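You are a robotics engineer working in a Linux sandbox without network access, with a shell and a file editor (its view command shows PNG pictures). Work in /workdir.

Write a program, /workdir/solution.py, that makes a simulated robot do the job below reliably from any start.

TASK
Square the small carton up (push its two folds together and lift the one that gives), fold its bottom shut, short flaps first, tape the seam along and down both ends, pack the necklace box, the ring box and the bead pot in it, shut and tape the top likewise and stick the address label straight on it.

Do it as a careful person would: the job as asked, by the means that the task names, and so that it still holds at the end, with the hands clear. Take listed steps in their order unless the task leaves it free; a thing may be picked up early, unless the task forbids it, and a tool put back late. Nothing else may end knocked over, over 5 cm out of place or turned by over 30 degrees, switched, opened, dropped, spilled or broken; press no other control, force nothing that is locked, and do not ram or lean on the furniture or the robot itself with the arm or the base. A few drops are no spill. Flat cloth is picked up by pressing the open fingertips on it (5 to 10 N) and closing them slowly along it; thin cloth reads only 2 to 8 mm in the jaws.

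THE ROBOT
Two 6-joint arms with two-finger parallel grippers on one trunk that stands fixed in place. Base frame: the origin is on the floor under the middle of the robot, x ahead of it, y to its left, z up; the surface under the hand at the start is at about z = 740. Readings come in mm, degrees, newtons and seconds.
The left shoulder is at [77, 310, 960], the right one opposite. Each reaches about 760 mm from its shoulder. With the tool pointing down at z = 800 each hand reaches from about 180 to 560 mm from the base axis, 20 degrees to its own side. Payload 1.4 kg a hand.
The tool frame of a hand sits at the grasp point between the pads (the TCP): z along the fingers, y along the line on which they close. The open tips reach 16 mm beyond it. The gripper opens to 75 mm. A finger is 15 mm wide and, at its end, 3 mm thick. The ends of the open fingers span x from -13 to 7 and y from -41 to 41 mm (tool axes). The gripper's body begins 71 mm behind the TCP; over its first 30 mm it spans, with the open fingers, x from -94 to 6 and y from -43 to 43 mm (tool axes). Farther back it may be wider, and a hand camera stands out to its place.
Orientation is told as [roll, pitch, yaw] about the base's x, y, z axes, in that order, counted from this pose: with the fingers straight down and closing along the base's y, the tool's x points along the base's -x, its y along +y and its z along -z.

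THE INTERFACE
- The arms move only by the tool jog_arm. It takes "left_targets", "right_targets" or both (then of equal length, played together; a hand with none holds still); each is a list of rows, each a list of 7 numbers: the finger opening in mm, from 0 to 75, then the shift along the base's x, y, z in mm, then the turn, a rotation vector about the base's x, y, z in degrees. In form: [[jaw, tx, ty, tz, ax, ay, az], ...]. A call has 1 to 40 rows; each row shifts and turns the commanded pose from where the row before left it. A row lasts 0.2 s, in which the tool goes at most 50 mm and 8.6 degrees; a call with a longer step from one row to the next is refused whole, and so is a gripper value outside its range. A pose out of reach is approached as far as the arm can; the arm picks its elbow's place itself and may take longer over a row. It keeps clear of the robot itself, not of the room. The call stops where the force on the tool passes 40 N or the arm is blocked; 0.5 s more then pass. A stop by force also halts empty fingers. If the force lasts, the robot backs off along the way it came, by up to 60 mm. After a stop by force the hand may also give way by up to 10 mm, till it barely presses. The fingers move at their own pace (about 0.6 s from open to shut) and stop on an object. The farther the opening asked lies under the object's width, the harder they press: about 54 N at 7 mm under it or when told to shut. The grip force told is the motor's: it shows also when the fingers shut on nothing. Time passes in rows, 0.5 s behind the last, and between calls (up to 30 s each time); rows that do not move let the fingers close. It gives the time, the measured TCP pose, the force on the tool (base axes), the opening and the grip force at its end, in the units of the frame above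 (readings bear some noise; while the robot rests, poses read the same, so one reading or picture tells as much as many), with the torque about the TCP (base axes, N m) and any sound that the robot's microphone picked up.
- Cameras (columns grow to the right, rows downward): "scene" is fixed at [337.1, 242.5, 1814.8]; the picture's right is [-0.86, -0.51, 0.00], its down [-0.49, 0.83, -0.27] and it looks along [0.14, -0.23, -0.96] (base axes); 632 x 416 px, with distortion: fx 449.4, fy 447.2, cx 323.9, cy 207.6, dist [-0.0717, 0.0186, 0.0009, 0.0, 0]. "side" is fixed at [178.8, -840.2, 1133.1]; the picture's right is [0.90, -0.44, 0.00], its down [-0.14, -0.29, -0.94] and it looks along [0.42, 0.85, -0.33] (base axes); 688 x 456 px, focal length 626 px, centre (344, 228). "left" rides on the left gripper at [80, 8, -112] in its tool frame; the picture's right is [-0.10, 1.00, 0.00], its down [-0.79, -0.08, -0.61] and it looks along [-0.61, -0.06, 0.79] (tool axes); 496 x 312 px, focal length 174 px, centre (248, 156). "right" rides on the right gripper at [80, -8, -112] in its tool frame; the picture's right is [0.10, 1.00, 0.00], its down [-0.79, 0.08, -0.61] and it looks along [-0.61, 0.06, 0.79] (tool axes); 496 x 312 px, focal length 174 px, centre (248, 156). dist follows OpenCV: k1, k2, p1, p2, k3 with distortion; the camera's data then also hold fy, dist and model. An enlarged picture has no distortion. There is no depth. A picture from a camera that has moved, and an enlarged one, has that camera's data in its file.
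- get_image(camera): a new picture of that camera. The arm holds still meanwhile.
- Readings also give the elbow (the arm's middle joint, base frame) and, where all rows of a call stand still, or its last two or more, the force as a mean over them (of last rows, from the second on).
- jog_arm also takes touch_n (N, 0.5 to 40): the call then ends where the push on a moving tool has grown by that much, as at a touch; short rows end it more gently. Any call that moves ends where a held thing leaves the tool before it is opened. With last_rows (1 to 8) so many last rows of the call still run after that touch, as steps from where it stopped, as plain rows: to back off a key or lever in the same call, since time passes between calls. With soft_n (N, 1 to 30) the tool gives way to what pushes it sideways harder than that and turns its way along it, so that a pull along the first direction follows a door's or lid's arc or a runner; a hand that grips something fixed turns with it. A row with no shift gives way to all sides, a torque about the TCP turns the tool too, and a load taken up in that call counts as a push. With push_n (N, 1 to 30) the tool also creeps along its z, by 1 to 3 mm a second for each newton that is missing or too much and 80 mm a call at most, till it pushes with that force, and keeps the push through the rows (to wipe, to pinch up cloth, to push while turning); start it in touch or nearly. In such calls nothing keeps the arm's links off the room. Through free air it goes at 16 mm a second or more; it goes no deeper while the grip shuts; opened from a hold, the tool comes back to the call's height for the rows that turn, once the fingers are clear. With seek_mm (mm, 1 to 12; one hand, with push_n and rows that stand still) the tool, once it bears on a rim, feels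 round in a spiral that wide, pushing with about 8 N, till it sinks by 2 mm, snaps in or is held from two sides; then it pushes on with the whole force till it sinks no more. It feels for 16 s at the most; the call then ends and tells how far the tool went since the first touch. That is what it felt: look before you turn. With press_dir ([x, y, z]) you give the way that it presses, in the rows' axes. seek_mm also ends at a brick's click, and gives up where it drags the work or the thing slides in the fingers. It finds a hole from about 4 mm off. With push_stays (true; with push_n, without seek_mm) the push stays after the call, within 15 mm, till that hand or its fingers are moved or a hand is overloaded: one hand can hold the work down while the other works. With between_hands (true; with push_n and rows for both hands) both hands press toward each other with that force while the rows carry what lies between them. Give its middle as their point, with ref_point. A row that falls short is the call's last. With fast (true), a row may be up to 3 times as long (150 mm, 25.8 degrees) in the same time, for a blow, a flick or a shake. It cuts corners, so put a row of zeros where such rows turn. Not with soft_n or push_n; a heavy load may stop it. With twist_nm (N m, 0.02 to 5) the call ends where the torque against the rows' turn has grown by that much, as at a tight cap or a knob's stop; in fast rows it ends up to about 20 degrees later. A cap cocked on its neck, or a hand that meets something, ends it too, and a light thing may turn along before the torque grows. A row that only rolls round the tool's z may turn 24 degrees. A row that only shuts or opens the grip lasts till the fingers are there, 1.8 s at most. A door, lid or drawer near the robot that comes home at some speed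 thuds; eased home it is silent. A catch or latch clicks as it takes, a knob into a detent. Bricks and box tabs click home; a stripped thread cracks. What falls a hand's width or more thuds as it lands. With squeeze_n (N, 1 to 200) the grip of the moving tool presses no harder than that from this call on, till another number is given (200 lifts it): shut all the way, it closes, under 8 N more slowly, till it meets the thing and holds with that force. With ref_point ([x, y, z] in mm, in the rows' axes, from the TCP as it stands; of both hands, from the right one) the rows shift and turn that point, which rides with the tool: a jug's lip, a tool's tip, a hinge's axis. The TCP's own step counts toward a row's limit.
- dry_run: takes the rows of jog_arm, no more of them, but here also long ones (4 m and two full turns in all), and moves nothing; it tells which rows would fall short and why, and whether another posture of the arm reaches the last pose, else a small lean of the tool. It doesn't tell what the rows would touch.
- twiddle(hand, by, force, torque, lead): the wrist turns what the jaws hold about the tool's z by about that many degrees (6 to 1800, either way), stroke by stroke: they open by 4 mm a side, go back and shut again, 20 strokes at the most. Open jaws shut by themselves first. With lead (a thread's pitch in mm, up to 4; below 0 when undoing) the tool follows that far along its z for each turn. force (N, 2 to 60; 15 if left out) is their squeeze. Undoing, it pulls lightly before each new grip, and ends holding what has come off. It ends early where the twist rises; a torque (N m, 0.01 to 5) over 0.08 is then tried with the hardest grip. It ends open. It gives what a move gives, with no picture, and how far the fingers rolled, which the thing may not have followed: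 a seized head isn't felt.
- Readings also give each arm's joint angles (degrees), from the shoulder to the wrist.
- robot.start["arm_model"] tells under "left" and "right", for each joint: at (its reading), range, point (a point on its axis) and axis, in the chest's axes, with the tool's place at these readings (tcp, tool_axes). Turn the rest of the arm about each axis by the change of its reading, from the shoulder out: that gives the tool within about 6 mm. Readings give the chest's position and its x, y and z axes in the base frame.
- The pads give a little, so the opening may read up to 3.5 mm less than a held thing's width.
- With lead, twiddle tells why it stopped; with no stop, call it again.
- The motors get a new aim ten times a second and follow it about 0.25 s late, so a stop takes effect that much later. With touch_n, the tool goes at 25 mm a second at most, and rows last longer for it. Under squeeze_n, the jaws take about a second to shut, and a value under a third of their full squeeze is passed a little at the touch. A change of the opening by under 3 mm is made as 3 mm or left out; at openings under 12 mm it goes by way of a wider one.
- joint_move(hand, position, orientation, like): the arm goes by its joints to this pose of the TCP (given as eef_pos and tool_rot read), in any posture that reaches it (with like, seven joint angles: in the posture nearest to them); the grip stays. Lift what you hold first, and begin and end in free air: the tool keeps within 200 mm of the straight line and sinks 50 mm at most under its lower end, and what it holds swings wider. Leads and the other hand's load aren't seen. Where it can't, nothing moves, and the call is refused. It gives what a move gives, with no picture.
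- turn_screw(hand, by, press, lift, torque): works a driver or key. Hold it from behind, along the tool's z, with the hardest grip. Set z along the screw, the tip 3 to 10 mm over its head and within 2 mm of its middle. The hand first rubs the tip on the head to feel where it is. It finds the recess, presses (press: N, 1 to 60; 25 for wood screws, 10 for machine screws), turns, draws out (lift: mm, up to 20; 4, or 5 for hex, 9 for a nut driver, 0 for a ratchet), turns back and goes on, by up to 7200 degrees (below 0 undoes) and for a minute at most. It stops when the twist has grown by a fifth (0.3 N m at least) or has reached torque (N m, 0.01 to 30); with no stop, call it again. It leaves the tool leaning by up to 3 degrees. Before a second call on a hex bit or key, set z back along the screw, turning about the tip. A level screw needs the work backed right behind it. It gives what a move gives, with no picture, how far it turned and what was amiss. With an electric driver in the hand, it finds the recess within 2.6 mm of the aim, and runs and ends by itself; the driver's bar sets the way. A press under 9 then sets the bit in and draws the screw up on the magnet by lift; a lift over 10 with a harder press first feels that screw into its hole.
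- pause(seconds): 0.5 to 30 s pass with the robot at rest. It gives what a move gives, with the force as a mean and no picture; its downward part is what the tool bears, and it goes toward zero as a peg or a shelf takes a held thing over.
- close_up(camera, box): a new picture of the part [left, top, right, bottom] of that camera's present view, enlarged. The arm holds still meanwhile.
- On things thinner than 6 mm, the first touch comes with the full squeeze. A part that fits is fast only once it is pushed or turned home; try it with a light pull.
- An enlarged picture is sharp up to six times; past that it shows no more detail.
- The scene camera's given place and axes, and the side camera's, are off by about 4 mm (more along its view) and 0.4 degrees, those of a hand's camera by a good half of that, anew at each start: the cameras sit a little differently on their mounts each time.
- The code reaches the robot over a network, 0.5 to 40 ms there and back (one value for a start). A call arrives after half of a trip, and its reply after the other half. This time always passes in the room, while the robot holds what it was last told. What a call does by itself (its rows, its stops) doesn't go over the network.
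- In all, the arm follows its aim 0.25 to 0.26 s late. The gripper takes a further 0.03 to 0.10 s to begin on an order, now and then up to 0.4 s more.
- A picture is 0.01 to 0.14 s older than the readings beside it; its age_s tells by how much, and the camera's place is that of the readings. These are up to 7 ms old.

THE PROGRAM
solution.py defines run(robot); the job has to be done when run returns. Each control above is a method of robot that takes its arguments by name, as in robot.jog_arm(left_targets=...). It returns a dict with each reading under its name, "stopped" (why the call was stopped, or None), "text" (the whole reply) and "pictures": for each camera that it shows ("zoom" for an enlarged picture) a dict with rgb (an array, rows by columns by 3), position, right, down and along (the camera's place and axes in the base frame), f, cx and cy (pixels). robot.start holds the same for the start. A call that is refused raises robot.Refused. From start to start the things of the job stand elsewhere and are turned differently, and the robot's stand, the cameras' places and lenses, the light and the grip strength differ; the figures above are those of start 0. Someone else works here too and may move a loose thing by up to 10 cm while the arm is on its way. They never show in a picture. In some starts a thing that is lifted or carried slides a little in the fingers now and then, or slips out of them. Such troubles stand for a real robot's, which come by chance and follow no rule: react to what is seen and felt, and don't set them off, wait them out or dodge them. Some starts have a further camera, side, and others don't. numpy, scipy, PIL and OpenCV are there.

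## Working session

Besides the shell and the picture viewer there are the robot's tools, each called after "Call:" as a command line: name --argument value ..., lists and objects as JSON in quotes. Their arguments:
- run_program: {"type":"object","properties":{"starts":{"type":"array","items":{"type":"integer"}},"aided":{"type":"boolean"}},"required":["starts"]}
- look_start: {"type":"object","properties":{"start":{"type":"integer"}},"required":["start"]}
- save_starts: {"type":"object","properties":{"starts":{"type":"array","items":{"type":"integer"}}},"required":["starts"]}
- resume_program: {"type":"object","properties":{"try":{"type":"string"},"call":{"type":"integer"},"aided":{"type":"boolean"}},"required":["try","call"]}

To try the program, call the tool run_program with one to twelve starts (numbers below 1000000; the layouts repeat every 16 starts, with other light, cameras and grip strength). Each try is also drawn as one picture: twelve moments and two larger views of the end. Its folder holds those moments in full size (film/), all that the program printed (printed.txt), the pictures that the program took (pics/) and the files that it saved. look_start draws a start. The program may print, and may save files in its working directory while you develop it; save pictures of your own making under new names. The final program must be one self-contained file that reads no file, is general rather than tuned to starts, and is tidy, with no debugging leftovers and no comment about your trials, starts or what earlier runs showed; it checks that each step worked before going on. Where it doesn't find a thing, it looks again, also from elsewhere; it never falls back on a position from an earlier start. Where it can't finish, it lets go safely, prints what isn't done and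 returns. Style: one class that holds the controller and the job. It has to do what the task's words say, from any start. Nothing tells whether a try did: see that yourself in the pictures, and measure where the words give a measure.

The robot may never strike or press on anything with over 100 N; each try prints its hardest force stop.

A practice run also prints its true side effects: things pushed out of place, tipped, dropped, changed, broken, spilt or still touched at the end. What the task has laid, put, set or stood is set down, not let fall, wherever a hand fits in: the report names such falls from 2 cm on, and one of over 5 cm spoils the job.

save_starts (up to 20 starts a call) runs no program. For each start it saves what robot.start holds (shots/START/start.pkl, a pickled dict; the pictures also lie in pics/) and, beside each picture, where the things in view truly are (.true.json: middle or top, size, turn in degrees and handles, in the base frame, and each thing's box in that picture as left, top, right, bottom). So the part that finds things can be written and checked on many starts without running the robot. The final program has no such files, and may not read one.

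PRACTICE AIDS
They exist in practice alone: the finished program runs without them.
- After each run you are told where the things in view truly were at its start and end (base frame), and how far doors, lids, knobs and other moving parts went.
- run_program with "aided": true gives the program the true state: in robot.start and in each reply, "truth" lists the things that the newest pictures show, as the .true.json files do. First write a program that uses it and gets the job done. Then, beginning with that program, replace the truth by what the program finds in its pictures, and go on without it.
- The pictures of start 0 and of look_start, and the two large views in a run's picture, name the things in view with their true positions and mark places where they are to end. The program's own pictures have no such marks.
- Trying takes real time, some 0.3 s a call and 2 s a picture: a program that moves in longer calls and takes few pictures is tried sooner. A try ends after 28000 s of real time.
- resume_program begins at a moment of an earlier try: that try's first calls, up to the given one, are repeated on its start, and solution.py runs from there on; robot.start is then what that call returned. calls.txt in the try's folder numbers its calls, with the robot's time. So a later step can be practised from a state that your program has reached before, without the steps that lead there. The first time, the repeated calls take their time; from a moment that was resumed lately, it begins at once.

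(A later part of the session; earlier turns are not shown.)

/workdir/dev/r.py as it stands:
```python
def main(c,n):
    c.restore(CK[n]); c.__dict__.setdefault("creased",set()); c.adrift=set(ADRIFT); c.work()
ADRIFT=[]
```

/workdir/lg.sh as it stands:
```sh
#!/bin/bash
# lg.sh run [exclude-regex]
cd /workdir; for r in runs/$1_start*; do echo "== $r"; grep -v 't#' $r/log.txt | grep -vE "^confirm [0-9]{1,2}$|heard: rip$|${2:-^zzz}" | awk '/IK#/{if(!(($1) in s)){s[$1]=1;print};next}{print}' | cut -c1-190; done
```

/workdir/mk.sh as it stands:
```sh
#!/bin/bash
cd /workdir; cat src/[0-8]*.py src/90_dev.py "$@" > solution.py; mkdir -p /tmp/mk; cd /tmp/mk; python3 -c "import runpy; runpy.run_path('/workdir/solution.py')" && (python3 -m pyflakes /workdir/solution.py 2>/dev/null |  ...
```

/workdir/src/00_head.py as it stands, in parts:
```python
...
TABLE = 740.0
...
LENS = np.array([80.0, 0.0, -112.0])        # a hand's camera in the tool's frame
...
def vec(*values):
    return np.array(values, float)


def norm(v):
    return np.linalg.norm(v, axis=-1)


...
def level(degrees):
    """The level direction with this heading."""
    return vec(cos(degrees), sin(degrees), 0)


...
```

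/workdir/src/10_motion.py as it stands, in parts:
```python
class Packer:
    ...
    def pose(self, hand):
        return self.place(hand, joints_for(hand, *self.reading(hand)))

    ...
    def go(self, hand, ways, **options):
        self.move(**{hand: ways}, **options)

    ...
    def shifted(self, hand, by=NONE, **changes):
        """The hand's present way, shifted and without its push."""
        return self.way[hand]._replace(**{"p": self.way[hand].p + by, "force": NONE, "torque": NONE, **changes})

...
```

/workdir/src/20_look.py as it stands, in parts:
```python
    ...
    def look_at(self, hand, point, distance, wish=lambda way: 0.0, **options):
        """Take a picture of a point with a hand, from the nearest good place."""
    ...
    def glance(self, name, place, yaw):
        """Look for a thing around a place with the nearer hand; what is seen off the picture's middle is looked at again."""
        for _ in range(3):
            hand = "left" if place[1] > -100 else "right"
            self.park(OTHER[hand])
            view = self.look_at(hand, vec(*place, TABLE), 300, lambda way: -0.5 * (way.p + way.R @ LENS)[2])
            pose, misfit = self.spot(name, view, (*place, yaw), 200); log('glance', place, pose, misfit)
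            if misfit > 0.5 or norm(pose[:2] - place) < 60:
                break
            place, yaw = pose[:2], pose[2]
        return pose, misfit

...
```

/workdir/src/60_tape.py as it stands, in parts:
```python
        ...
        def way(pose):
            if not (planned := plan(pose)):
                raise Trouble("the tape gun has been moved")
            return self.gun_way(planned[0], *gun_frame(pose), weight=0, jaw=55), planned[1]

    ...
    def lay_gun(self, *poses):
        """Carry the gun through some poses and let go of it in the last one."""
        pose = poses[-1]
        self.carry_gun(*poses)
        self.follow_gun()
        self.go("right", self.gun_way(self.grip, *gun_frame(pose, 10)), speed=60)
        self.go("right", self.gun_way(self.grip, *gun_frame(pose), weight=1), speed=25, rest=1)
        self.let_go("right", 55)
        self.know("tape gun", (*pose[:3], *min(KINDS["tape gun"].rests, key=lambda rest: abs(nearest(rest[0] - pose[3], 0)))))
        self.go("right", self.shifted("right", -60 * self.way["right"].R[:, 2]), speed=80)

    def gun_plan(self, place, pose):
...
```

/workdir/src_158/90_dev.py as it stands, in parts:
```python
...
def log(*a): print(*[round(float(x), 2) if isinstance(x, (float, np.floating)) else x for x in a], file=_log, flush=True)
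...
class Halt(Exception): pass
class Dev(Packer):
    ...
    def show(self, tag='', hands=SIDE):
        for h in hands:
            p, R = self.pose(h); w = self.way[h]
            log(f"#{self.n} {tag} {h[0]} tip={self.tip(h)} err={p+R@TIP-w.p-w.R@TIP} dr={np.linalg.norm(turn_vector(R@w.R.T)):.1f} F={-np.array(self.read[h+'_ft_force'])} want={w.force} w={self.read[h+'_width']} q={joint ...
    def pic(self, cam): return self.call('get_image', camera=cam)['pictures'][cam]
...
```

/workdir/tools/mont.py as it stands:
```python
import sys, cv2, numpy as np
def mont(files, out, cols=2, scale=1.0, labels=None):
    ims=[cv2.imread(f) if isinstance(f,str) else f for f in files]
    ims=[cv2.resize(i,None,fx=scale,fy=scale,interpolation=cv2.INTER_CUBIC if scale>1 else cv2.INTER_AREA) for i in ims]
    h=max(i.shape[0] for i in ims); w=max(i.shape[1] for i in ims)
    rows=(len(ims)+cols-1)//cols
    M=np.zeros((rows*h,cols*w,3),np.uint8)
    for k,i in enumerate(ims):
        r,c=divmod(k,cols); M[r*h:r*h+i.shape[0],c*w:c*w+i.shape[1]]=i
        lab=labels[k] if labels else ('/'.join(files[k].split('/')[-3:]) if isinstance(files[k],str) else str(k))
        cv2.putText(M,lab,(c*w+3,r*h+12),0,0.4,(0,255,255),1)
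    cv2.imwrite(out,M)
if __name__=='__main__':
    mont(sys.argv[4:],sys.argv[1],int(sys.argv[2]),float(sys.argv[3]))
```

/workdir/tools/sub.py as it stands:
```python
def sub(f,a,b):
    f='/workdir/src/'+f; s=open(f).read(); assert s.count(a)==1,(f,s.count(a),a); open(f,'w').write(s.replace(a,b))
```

Call:
resume_program --try "158_start112" --call 300

```text
start 112: the program ran to its end; ended at 732 s after 56 calls; force stops 0; side effects: none; picture: runs/164_start112/film.png
truly, at the start (base frame, mm): necklace box middle [378.0, 56.0, 753.0], turned 81.0 degrees; small carton inside top [508.0, -159.0, 813.0], turned -96.0 degrees; ring box middle [292.0, 49.0, 758.0], turned 53.0 degrees; bead pot middle [315.0, 266.0, 767.0], turned 86.0 degrees; address label middle [554.0, 98.0, 815.0], turned -69.0 degrees; small carton left bottom flap middle [473.0, -125.0, 748.0], turned to 0.0 degrees (shut 90.0, open 0.0); small carton front bottom flap middle [466.0, -155.0, 742.0], turned to 0.0 degrees (shut 90.0, open 0.0); small carton back bottom flap middle [451.0, -294.0, 751.0], turned to 0.0 degrees (shut 90.0, open 0.0); small carton right bottom flap middle [452.0, -324.0, 744.0], turned to -0.0 degrees (shut 90.0, open 0.0); label feeder middle [589.0, 111.0, 777.0], turned -69.0 degrees; small carton left wall middle [555.0, -134.0, 748.0], turned to 2.0 degrees (shut 90.0, open 0.0); small carton back wall middle [537.0, -303.0, 751.0], turned to 178.0 degrees (shut 90.0, open 0.0); small carton right wall middle [533.0, -333.0, 744.0], turned to 2.0 degrees (shut 90.0, open 0.0); small carton left top flap middle [637.0, -143.0, 748.0], turned to 0.0 degrees (shut 90.0, open 0.0); small carton front top flap middle [638.0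, -174.0, 742.0], turned to 0.0 degrees (shut 90.0, open 0.0); small carton back top flap middle [623.0, -313.0, 751.0], turned to 0.0 degrees (shut 90.0, open 0.0)
truly, at the end (base frame, mm): small carton middle [358.0, -130.0, 861.0], turned -34.0 degrees; necklace box middle [407.0, 177.0, 753.0], turned 82.0 degrees; small carton inside top [398.0, -71.0, 906.0], turned -34.0 degrees; ring box middle [310.0, 158.0, 758.0], turned 54.0 degrees; bead pot middle [315.0, 266.0, 767.0], turned 86.0 degrees; address label middle [554.0, 98.0, 815.0], turned -69.0 degrees; red tape gun middle [522.0, -444.0, 767.0], turned -46.0 degrees; small carton front bottom flap middle [371.0, -111.0, 939.0], turned to 40.4 degrees (shut 90.0, open 0.0)
truly, parts that move: small carton left bottom flap turns from 90 (shut) to 0 (open) degrees: 0 at the start, 0 to 0 on the way, 0 at the end; small carton front bottom flap turns from 90 (shut) to 0 (open) degrees: 0 at the start, 0 to 40.4 on the way, 40.4 at the end; small carton back bottom flap turns from 90 (shut) to 0 (open) degrees: 0 at the start, 0 to 0 on the way, 0 at the end; small carton right bottom flap turns from 90 (shut) to 0 (open) degrees: -0 at the start, -0 to 86 on the way, 86 at the end; small carton left wall turns from 90 (shut) to 0 (open) degrees: 2 at the start, 2 to 2 on the way, 2 at the end; small carton back wall turns from 90 (shut) to 0 (open) degrees: 178 at the start, 178 to 178 on the way, 178 at the end; small carton right wall turns from 90 (shut) to 0 (open) degrees: 2 at the start, 2 to 89.1 on the way, 89.1 at the end; small carton left top flap turns from 90 (shut) to 0 (open) degrees: 0 at the start, 0 to 0 on the way, 0 at the end
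```

```bash
cd /workdir && ./lg.sh 164 "t#|bend" | cut -c1-220
```

```text
== runs/164_start112
STEP #300 646s find the tape gun
   m#302 0.05 [391 -70 -34   0   0  85  85  38  38   0]  wall None bot None None None None top None None None None
STEP #303 646s turn the fallen tape gun back
seen tape gun [ 398.8 -573.7  178.9  180.    -5. ] 0.15
seen tape gun [ 397.3 -574.   178.4  180.    -5. ] 0.13
seen tape gun [ 398.4 -575.4  178.3  180.    -5. ] 0.12
glance [ 430. -600.] [ 250.  -541.4   46.9    0.     0. ] 0.61
glance [ 400 -560] [ 292.4 -475.5 -117.5  -90.   -20. ] 0.15
glance [ 292.4 -475.5] [ 292.  -474.5 -116.3  -90.   -20. ] 0.25
   m#331 0.05 [391 -70 -35   0   0  85  85  38  38   0]  wall None bot None None None None top None None None None
STEP #332 694s turn the fallen tape gun back
glance [ 360.6 -501.8] [ 345.7 -496.4  -93.8  -90.   -20. ] 0.13
   m#340 0.05 [391 -70 -34   0  -1  85  85  38  38   0]  wall None bot None None None None top None None None None
STEP #341 706s turn the fallen tape gun back
glance [ 414.4 -523.3] [ 411.1 -494.4  -66.7   90.    -6. ] 0.35
   m#349 0.05 [391 -70 -34   0  -1  85  85  38  38   0]  wall None bot None None None None top None None None None
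STEP #350 721s turn the fallen tape gun back
   m#355 0.05 [391 -70 -34   0  -1  85  85  38  38   0]  wall None bot None None None None top None None None None
STEP #356 730s turn the fallen tape gun back
halt
END cpu 17.97
```

```bash
cd /workdir && ls runs/164_start112/pics | head -60; cat runs/164_start112/log.txt | cut -c1-200 | sed -n 1,30p; tail -60 runs/164_start112/calls.txt | cut -c1-110
```

```text
348_zoom.json
348_zoom.png
349_zoom.json
349_zoom.png
350_zoom.json
350_zoom.png
351_zoom.json
351_zoom.png
353_right.json
353_right.png
355_right.json
355_right.png
359_right.json
359_right.png
365_right.json
365_right.png
371_zoom.json
371_zoom.png
374_right.json
374_right.png
376_right.json
376_right.png
378_right.json
378_right.png
380_zoom.json
380_zoom.png
381_zoom.json
381_zoom.png
385_zoom.json
385_zoom.png
387_right.json
387_right.png
389_zoom.json
389_zoom.png
390_zoom.json
390_zoom.png
394_zoom.json
394_zoom.png
397_right.json
397_right.png
399_zoom.json
399_zoom.png
400_zoom.json
400_zoom.png
404_zoom.json
404_zoom.png
405_zoom.json
405_zoom.png
406_zoom.json
406_zoom.png
STEP #300 646s find the tape gun
   m#302 0.05 [391 -70 -34   0   0  85  85  38  38   0]  wall None bot None None None None top None None None None
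STEP #303 646s turn the fallen tape gun back
seen tape gun [ 398.8 -573.7  178.9  180.    -5. ] 0.15
seen tape gun [ 397.3 -574.   178.4  180.    -5. ] 0.13
seen tape gun [ 398.4 -575.4  178.3  180.    -5. ] 0.12
      t#314 took tape gun 21.9 53.2
      t#in hand [-10.3   8.5   3.3   0.   -4.5 -13.4] 0.12 [  2.5  47.8 -22.2]
glance [ 430. -600.] [ 250.  -541.4   46.9    0.     0. ] 0.61
glance [ 400 -560] [ 292.4 -475.5 -117.5  -90.   -20. ] 0.15
glance [ 292.4 -475.5] [ 292.  -474.5 -116.3  -90.   -20. ] 0.25
   m#331 0.05 [391 -70 -35   0   0  85  85  38  38   0]  wall None bot None None None None top None None None None
STEP #332 694s turn the fallen tape gun back
glance [ 360.6 -501.8] [ 345.7 -496.4  -93.8  -90.   -20. ] 0.13
   m#340 0.05 [391 -70 -34   0  -1  85  85  38  38   0]  wall None bot None None None None top None None None None
STEP #341 706s turn the fallen tape gun back
glance [ 414.4 -523.3] [ 411.1 -494.4  -66.7   90.    -6. ] 0.35
   m#349 0.05 [391 -70 -34   0  -1  85  85  38  38   0]  wall None bot None None None None top None None None None
STEP #350 721s turn the fallen tape gun back
   m#355 0.05 [391 -70 -34   0  -1  85  85  38  38   0]  wall None bot None None None None top None None None None
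STEP #356 730s turn the fallen tape gun back
halt
END cpu 17.97
297 645.6 s jog_arm
298 646.3 s joint_move
299 646.3 s close_up
300 646.6 s close_up
301 646.6 s close_up
302 647.3 s close_up
303 647.6 s close_up
304 650.5 s jog_arm
305 650.5 s get_image
306 651.5 s jog_arm
307 651.5 s get_image
308 652.8 s jog_arm
309 653.8 s jog_arm
310 654.7 s jog_arm
311 654.7 s get_image
312 656.1 s jog_arm
313 660.0 s jog_arm
314 661.4 s jog_arm
315 662.9 s jog_arm
316 665.9 s jog_arm
317 665.9 s get_image
318 667.0 s jog_arm
319 668.9 s jog_arm
320 670.2 s jog_arm
321 671.5 s jog_arm
322 677.4 s jog_arm
323 677.4 s close_up
324 681.4 s jog_arm
325 681.4 s get_image
326 684.2 s jog_arm
327 684.2 s get_image
328 687.0 s jog_arm
329 687.0 s get_image
330 693.7 s jog_arm
331 693.7 s close_up
332 694.0 s close_up
333 695.5 s jog_arm
334 700.0 s jog_arm
335 701.4 s jog_arm
336 701.4 s close_up
337 704.2 s jog_arm
338 704.2 s get_image
339 706.5 s jog_arm
340 706.5 s close_up
341 706.8 s close_up
342 708.2 s jog_arm
343 712.8 s jog_arm
344 714.6 s jog_arm
345 714.6 s close_up
346 718.1 s jog_arm
347 718.1 s get_image
348 721.3 s jog_arm
349 721.3 s close_up
350 721.6 s close_up
351 723.4 s jog_arm
352 728.1 s jog_arm
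353 730.1 s jog_arm
354 730.2 s close_up
355 731.5 s close_up
356 731.9 s close_up
```

View /workdir/runs/164_start112/film.png

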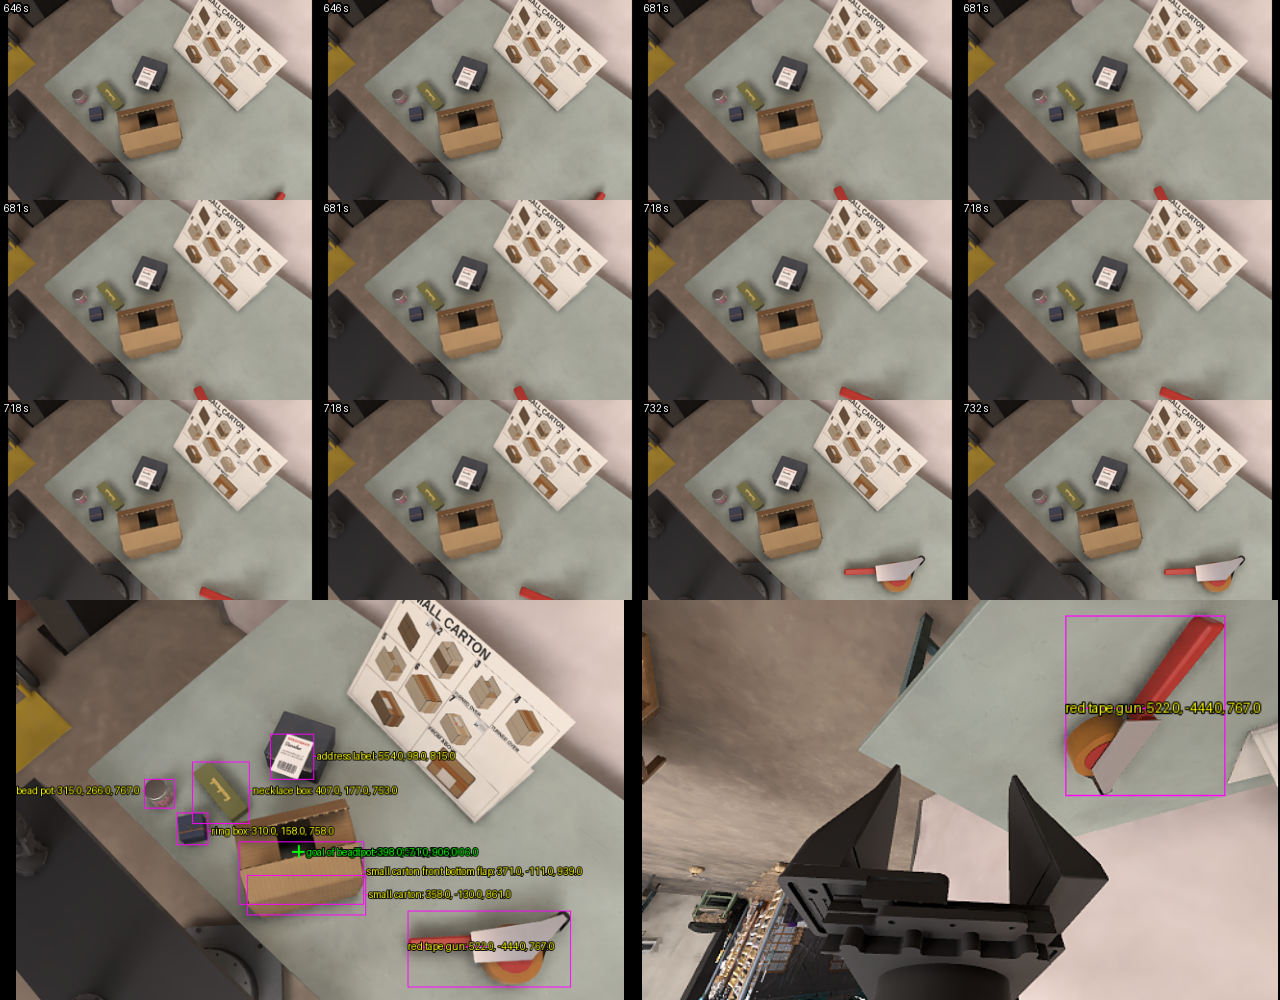

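```bash
cd /workdir/runs/164_start112/pics && python3 /workdir/tools/mont.py /tmp/m.png 3 0.9 353_right.png 359_right.png 365_right.png 374_right.png 376_right.png 378_right.png 387_right.png 397_right.png
```

```text
(no output)
```

View /tmp/m.png

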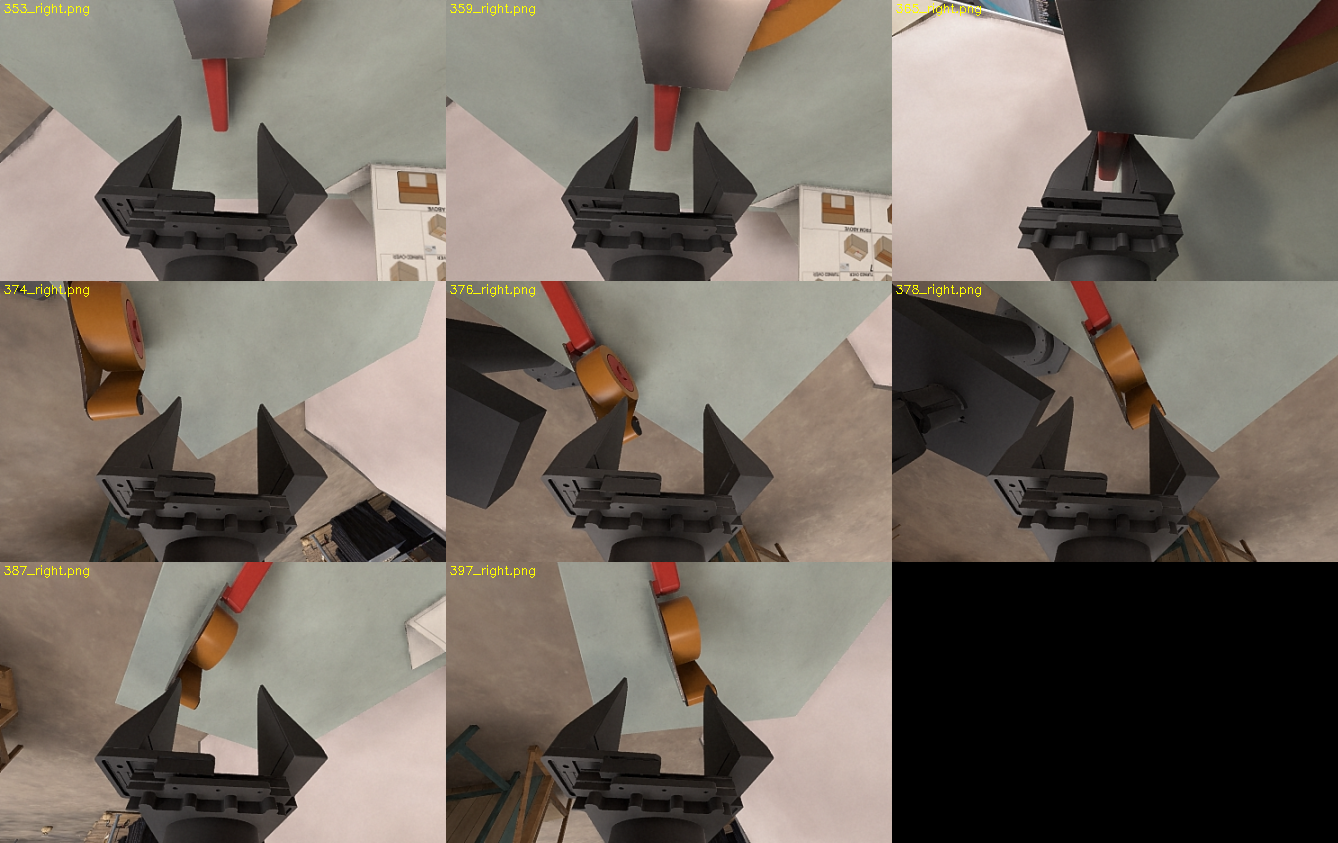

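```bash
cd /workdir && cat > dev/a.py <<'E'
CK={'112':'158_112_300'}
STOP[0]=None
_ns=Dev.next_step
def _count(self,seen=[]):
    seen.append(1)
    if len(seen)>2: _ns(self); log('halt'); raise Halt()
    return _ns(self)
Dev.next_step=_count
_mv=Dev.move
def _move(self,left=None,right=None,**kw):
    names=[f.name for f in traceback.extract_stack()]
    if 'move_gun' in names and 'pick' not in names and 'hunt' not in names and right is not None:
        ws=[right] if isinstance(right,Way) else list(right)
        for k in range(0,len(ws),3):
            _mv(self,None,ws[k:k+3],**kw); self.pic('right'); self.show(names[-3],['right'])
        return
    return _mv(self,left,right,**kw)
Dev.move=_move
E
./mk.sh dev/r.py dev/a.py
```

```text
built
```

Call:
resume_program --try "158_start112" --call 300

```text
start 112: the program ran to its end; ended at 683 s after 50 calls; force stops 0; side effects: none; picture: runs/165_start112/film.png
truly, at the start (base frame, mm): necklace box middle [378.0, 56.0, 753.0], turned 81.0 degrees; small carton inside top [508.0, -159.0, 813.0], turned -96.0 degrees; ring box middle [292.0, 49.0, 758.0], turned 53.0 degrees; bead pot middle [315.0, 266.0, 767.0], turned 86.0 degrees; address label middle [554.0, 98.0, 815.0], turned -69.0 degrees; small carton left bottom flap middle [473.0, -125.0, 748.0], turned to 0.0 degrees (shut 90.0, open 0.0); small carton front bottom flap middle [466.0, -155.0, 742.0], turned to 0.0 degrees (shut 90.0, open 0.0); small carton back bottom flap middle [451.0, -294.0, 751.0], turned to 0.0 degrees (shut 90.0, open 0.0); small carton right bottom flap middle [452.0, -324.0, 744.0], turned to -0.0 degrees (shut 90.0, open 0.0); label feeder middle [589.0, 111.0, 777.0], turned -69.0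 degrees; small carton left wall middle [555.0, -134.0, 748.0], turned to 2.0 degrees (shut 90.0, open 0.0); small carton back wall middle [537.0, -303.0, 751.0], turned to 178.0 degrees (shut 90.0, open 0.0); small carton right wall middle [533.0, -333.0, 744.0], turned to 2.0 degrees (shut 90.0, open 0.0); small carton left top flap middle [637.0, -143.0, 748.0], turned to 0.0 degrees (shut 90.0, open 0.0); small carton front top flap middle [638.0, -174.0, 742.0], turned to 0.0 degrees (shut 90.0, open 0.0); small carton back top flap middle [623.0, -313.0, 751.0], turned to 0.0 degrees (shut 90.0, open 0.0)
truly, at the end (base frame, mm): small carton middle [358.0, -130.0, 861.0], turned -34.0 degrees; necklace box middle [407.0, 177.0, 753.0], turned 82.0 degrees; small carton inside top [398.0, -71.0, 906.0], turned -34.0 degrees; ring box middle [310.0, 158.0, 758.0], turned 54.0 degrees; bead pot middle [315.0, 266.0, 767.0], turned 86.0 degrees; address label middle [554.0, 98.0, 815.0], turned -69.0 degrees; red tape gun middle [500.0, -571.0, 789.0], turned -158.0 degrees; small carton front bottom flap middle [371.0, -111.0, 939.0], turned to 40.4 degrees (shut 90.0, open 0.0)
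truly, parts that move: small carton left bottom flap turns from 90 (shut) to 0 (open) degrees: 0 at the start, 0 to 0 on the way, 0 at the end; small carton front bottom flap turns from 90 (shut) to 0 (open) degrees: 0 at the start, 0 to 40.4 on the way, 40.4 at the end; small carton back bottom flap turns from 90 (shut) to 0 (open) degrees: 0 at the start, 0 to 0 on the way, 0 at the end; small carton right bottom flap turns from 90 (shut) to 0 (open) degrees: -0 at the start, -0 to 86 on the way, 86 at the end; small carton left wall turns from 90 (shut) to 0 (open) degrees: 2 at the start, 2 to 2 on the way, 2 at the end; small carton back wall turns from 90 (shut) to 0 (open) degrees: 178 at the start, 178 to 178 on the way, 178 at the end; small carton right wall turns from 90 (shut) to 0 (open) degrees: 2 at the start, 2 to 89.1 on the way, 89.1 at the end; small carton left top flap turns from 90 (shut) to 0 (open) degrees: 0 at the start, 0 to 0 on the way, 0 at the end
```

```bash
cd /workdir; cat runs/165_start112/log.txt | cut -c1-200; ls runs/165_start112/pics/*right.png | xargs -n1 basename | tr '\n' ' '
```

```text
STEP #300 646s find the tape gun
   m#302 0.05 [391 -70 -34   0   0  85  85  38  38   0]  wall None bot None None None None top None None None None
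STEP #303 646s turn the fallen tape gun back
seen tape gun [ 398.3 -573.   178.6  180.    -5. ] 0.16
seen tape gun [ 397.5 -574.2  178.4  180.    -5. ] 0.14
seen tape gun [ 398.1 -575.8  178.2  180.    -5. ] 0.13
      t#314 took tape gun 21.9 51.8
#316 lift_gun r tip=[ 491.1 -601.7  775.1] err=[-0.7 -0.6 -0.2] dr=0.1 F=[ 3.9 -3.3  4.1] want=[0.  0.  4.7] w=21.9 q=[-36.  64.  50.  51.  81. -31.]
#318 travel r tip=[ 503.1 -613.7  800.9] err=[ 2.5 -2.4  0.3] dr=0.4 F=[-5.4  2.5  5.2] want=[0.  0.  4.7] w=21.9 q=[-29.  53.  68.  32. 101. -33.]
#320 travel r tip=[ 511.2 -619.1  821.7] err=[ 1.4 -1.9 -1.1] dr=0.1 F=[ 1.8 -0.3  3.4] want=[0.  0.  4.7] w=21.9 q=[-23.  49.  83.  11. 120. -40.]
#322 travel r tip=[ 523.3 -620.7  843.6] err=[ 4.1 -1.9  8.7] dr=1.3 F=[-0.1  0.4  3.6] want=[0.  0.  4.7] w=21.9 q=[-19.  51.  94. -22. 137. -58.]
#324 travel r tip=[ 533.9 -617.8  837.7] err=[ 5.2 -0.8  3. ] dr=1.8 F=[ 2.1 -0.5  1.9] want=[0.  0.  4.7] w=21.9 q=[-17.  68.  94. -70. 142. -91.]
      t#in hand [-3.3 10.   1.6  0.1 -2.1 -3.5] 0.11 [  2.2   4.3 -10.3]
#327 lay_gun r tip=[ 529.8 -618.2  817.9] err=[ 1.1 -1.2  3.2] dr=0.8 F=[0.3 0.5 2.9] want=[0.  0.  4.7] w=21.9 q=[-17.  71.  92. -72. 143. -92.]
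#329 lay_gun r tip=[ 529.6 -618.6  808.8] err=[ 0.9 -1.6  4.2] dr=0.7 F=[-0.  -0.3 -0.4] want=[0. 0. 1.] w=21.9 q=[-17.  74.  90. -72. 144. -92.]
#331 let_go r tip=[ 529.1 -617.7  804.5] err=[ 0.4 -0.7 -0.2] dr=0.2 F=[ 0.3  0.8 -0.6] want=[0. 0. 0.] w=54.7 q=[-17.  74.  90. -72. 144. -91.]
#333 lay_gun r tip=[ 507.9 -563.   804.5] err=[-1.4 -2.7 -3.1] dr=0.3 F=[-0.6  1.3  2.1] want=[0. 0. 0.] w=54.7 q=[-10.  70. 101. -77. 150. -90.]
#335 travel r tip=[ 539.6 -553.2  922.8] err=[-0.4 -3.3 -3.8] dr=0.6 F=[ 0.6 -0.7 -0.5] want=[0. 0. 0.] w=74.9 q=[ -9.  52. 101. -58. 152. -90.]
#337 travel r tip=[ 528.2 -595.5  975.7] err=[ 1.  -0.1 -1.5] dr=0.6 F=[-0.9  0.4  1.2] want=[0. 0. 0.] w=74.9 q=[-14.  38. 101. -36. 144. -78.]
#339 travel r tip=[ 476.9 -648.6  976.6] err=[ 1.9  0.5 -1.4] dr=0.2 F=[-2.5  0.2 -0.2] want=[0. 0. 0.] w=74.9 q=[-24.  28. 101. -12. 130. -59.]
#341 travel r tip=[ 396.4 -661.7  969.1] err=[ 2.  -0.9 -2.7] dr=0.3 F=[ 1.8 -1.1  1.5] want=[0. 0. 0.] w=74.9 q=[-35.  17. 102.  11. 116. -40.]
#343 travel r tip=[ 306.9 -623.1  969.2] err=[ 2.  -0.8 -2.7] dr=0.2 F=[ 1.4 -2.4  1.1] want=[0. 0. 0.] w=74.9 q=[-45.   6. 103.  35. 102. -21.]
#345 travel r tip=[ 232.3 -541.2  991.1] err=[ 2.3 -1.2  1.1] dr=0.5 F=[-1.3  1.6 -1.6] want=[0. 0. 0.] w=74.9 q=[-55.  -5. 103.  59.  88.  -3.]
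#347 travel r tip=[ 232.1 -541.3  991. ] err=[ 2.1 -1.3  1. ] dr=0.7 F=[ 0.2 -0.2 -0. ] want=[0. 0. 0.] w=74.9 q=[-55.  -5. 103.  59.  88.  -3.]
   m#349 0.05 [391 -70 -35   0   0  85  85  38  38   0]  wall None bot None None None None top None None None None
STEP #350 683s turn the fallen tape gun back
halt
END cpu 3.48
353_right.png 355_right.png 359_right.png 364_right.png 366_right.png 368_right.png 370_right.png 372_right.png 373_right.png 375_right.png 377_right.png 379_right.png 381_right.png 383_right.png 385_right.png 387_right.png 389_right.png 391_right.png 394_right.png 396_right.png 
```

```bash
cd /workdir && python3 - <<'E'
exec(open('/workdir/tools/sub.py').read())
sub('20_look.py','''            view = self.look_at(hand, vec(*place, TABLE), 300, lambda way: -0.5 * (way.p + way.R @ LENS)[2])
''','''            view = self.look_at(hand, vec(*place, TABLE), 300,        # from high up, and with the thing lying across the picture
                                lambda way: -0.5 * (way.p + way.R @ LENS)[2] - 60 * abs(way.R[:, 1] @ level(yaw)))
''')
sub('20_look.py','if misfit > 0.5 or norm(pose[:2] - place) < 60:','if misfit > 0.5 or misfit < 0.3 and norm(pose[:2] - place) < 60:')
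sub('20_look.py','what is seen off the picture\'s middle is looked at again','what is seen badly or off the middle is looked at again')
sub('60_tape.py','''        self.go("right", self.shifted("right", -60 * self.way["right"].R[:, 2]), speed=80)
''','''        back = -60 * self.way["right"].R[:, 2]
        self.go("right", [self.shifted("right", back + Z * up) for up in (0, 90 * bool(pose[3]))], speed=80)
''')
E
./mk.sh dev/go.py; (timeout 300 python3 dev/q8b.py 14 2>&1 | tail -3); ./mk.sh dev/go.py; rm -rf src_166; cp -r src src_166
```

```text
built
The carton is packed, taped and labelled.
['slide the carton to where it can tape the top', 'tape the top', 'stick the label on'] 23 424 5.8 63
{'pickr': [13, -11, 'tape gun', 0, 0, array([0., 0., 0., 0., 0., 0.])], 'pickl': [21, 13, 'label', 0, 0, array([0., 0., 0., 0., 0., 0.])], 'square_upl': [41, 10, 'label', 83, 16, array([ 4.,  2.,  3., 12.,  6.,  3.])], 'bend_overl': [40, 11, 'label', 28, 5, array([1., 2., 0., 3., 1., 1.])], 'carryTl': [15, 6, 'label', 56, 11, array([0., 1., 2., 8., 2., 2.])], 'pickTr': [8, -11, 'tape gun', 0, 0, array([0., 0., 0., 0., 0., 0.])], 'bendTl': [7, 3, 'label', 79, 14, array([0., 3., 2., 9., 1., 1.])]}
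built
```

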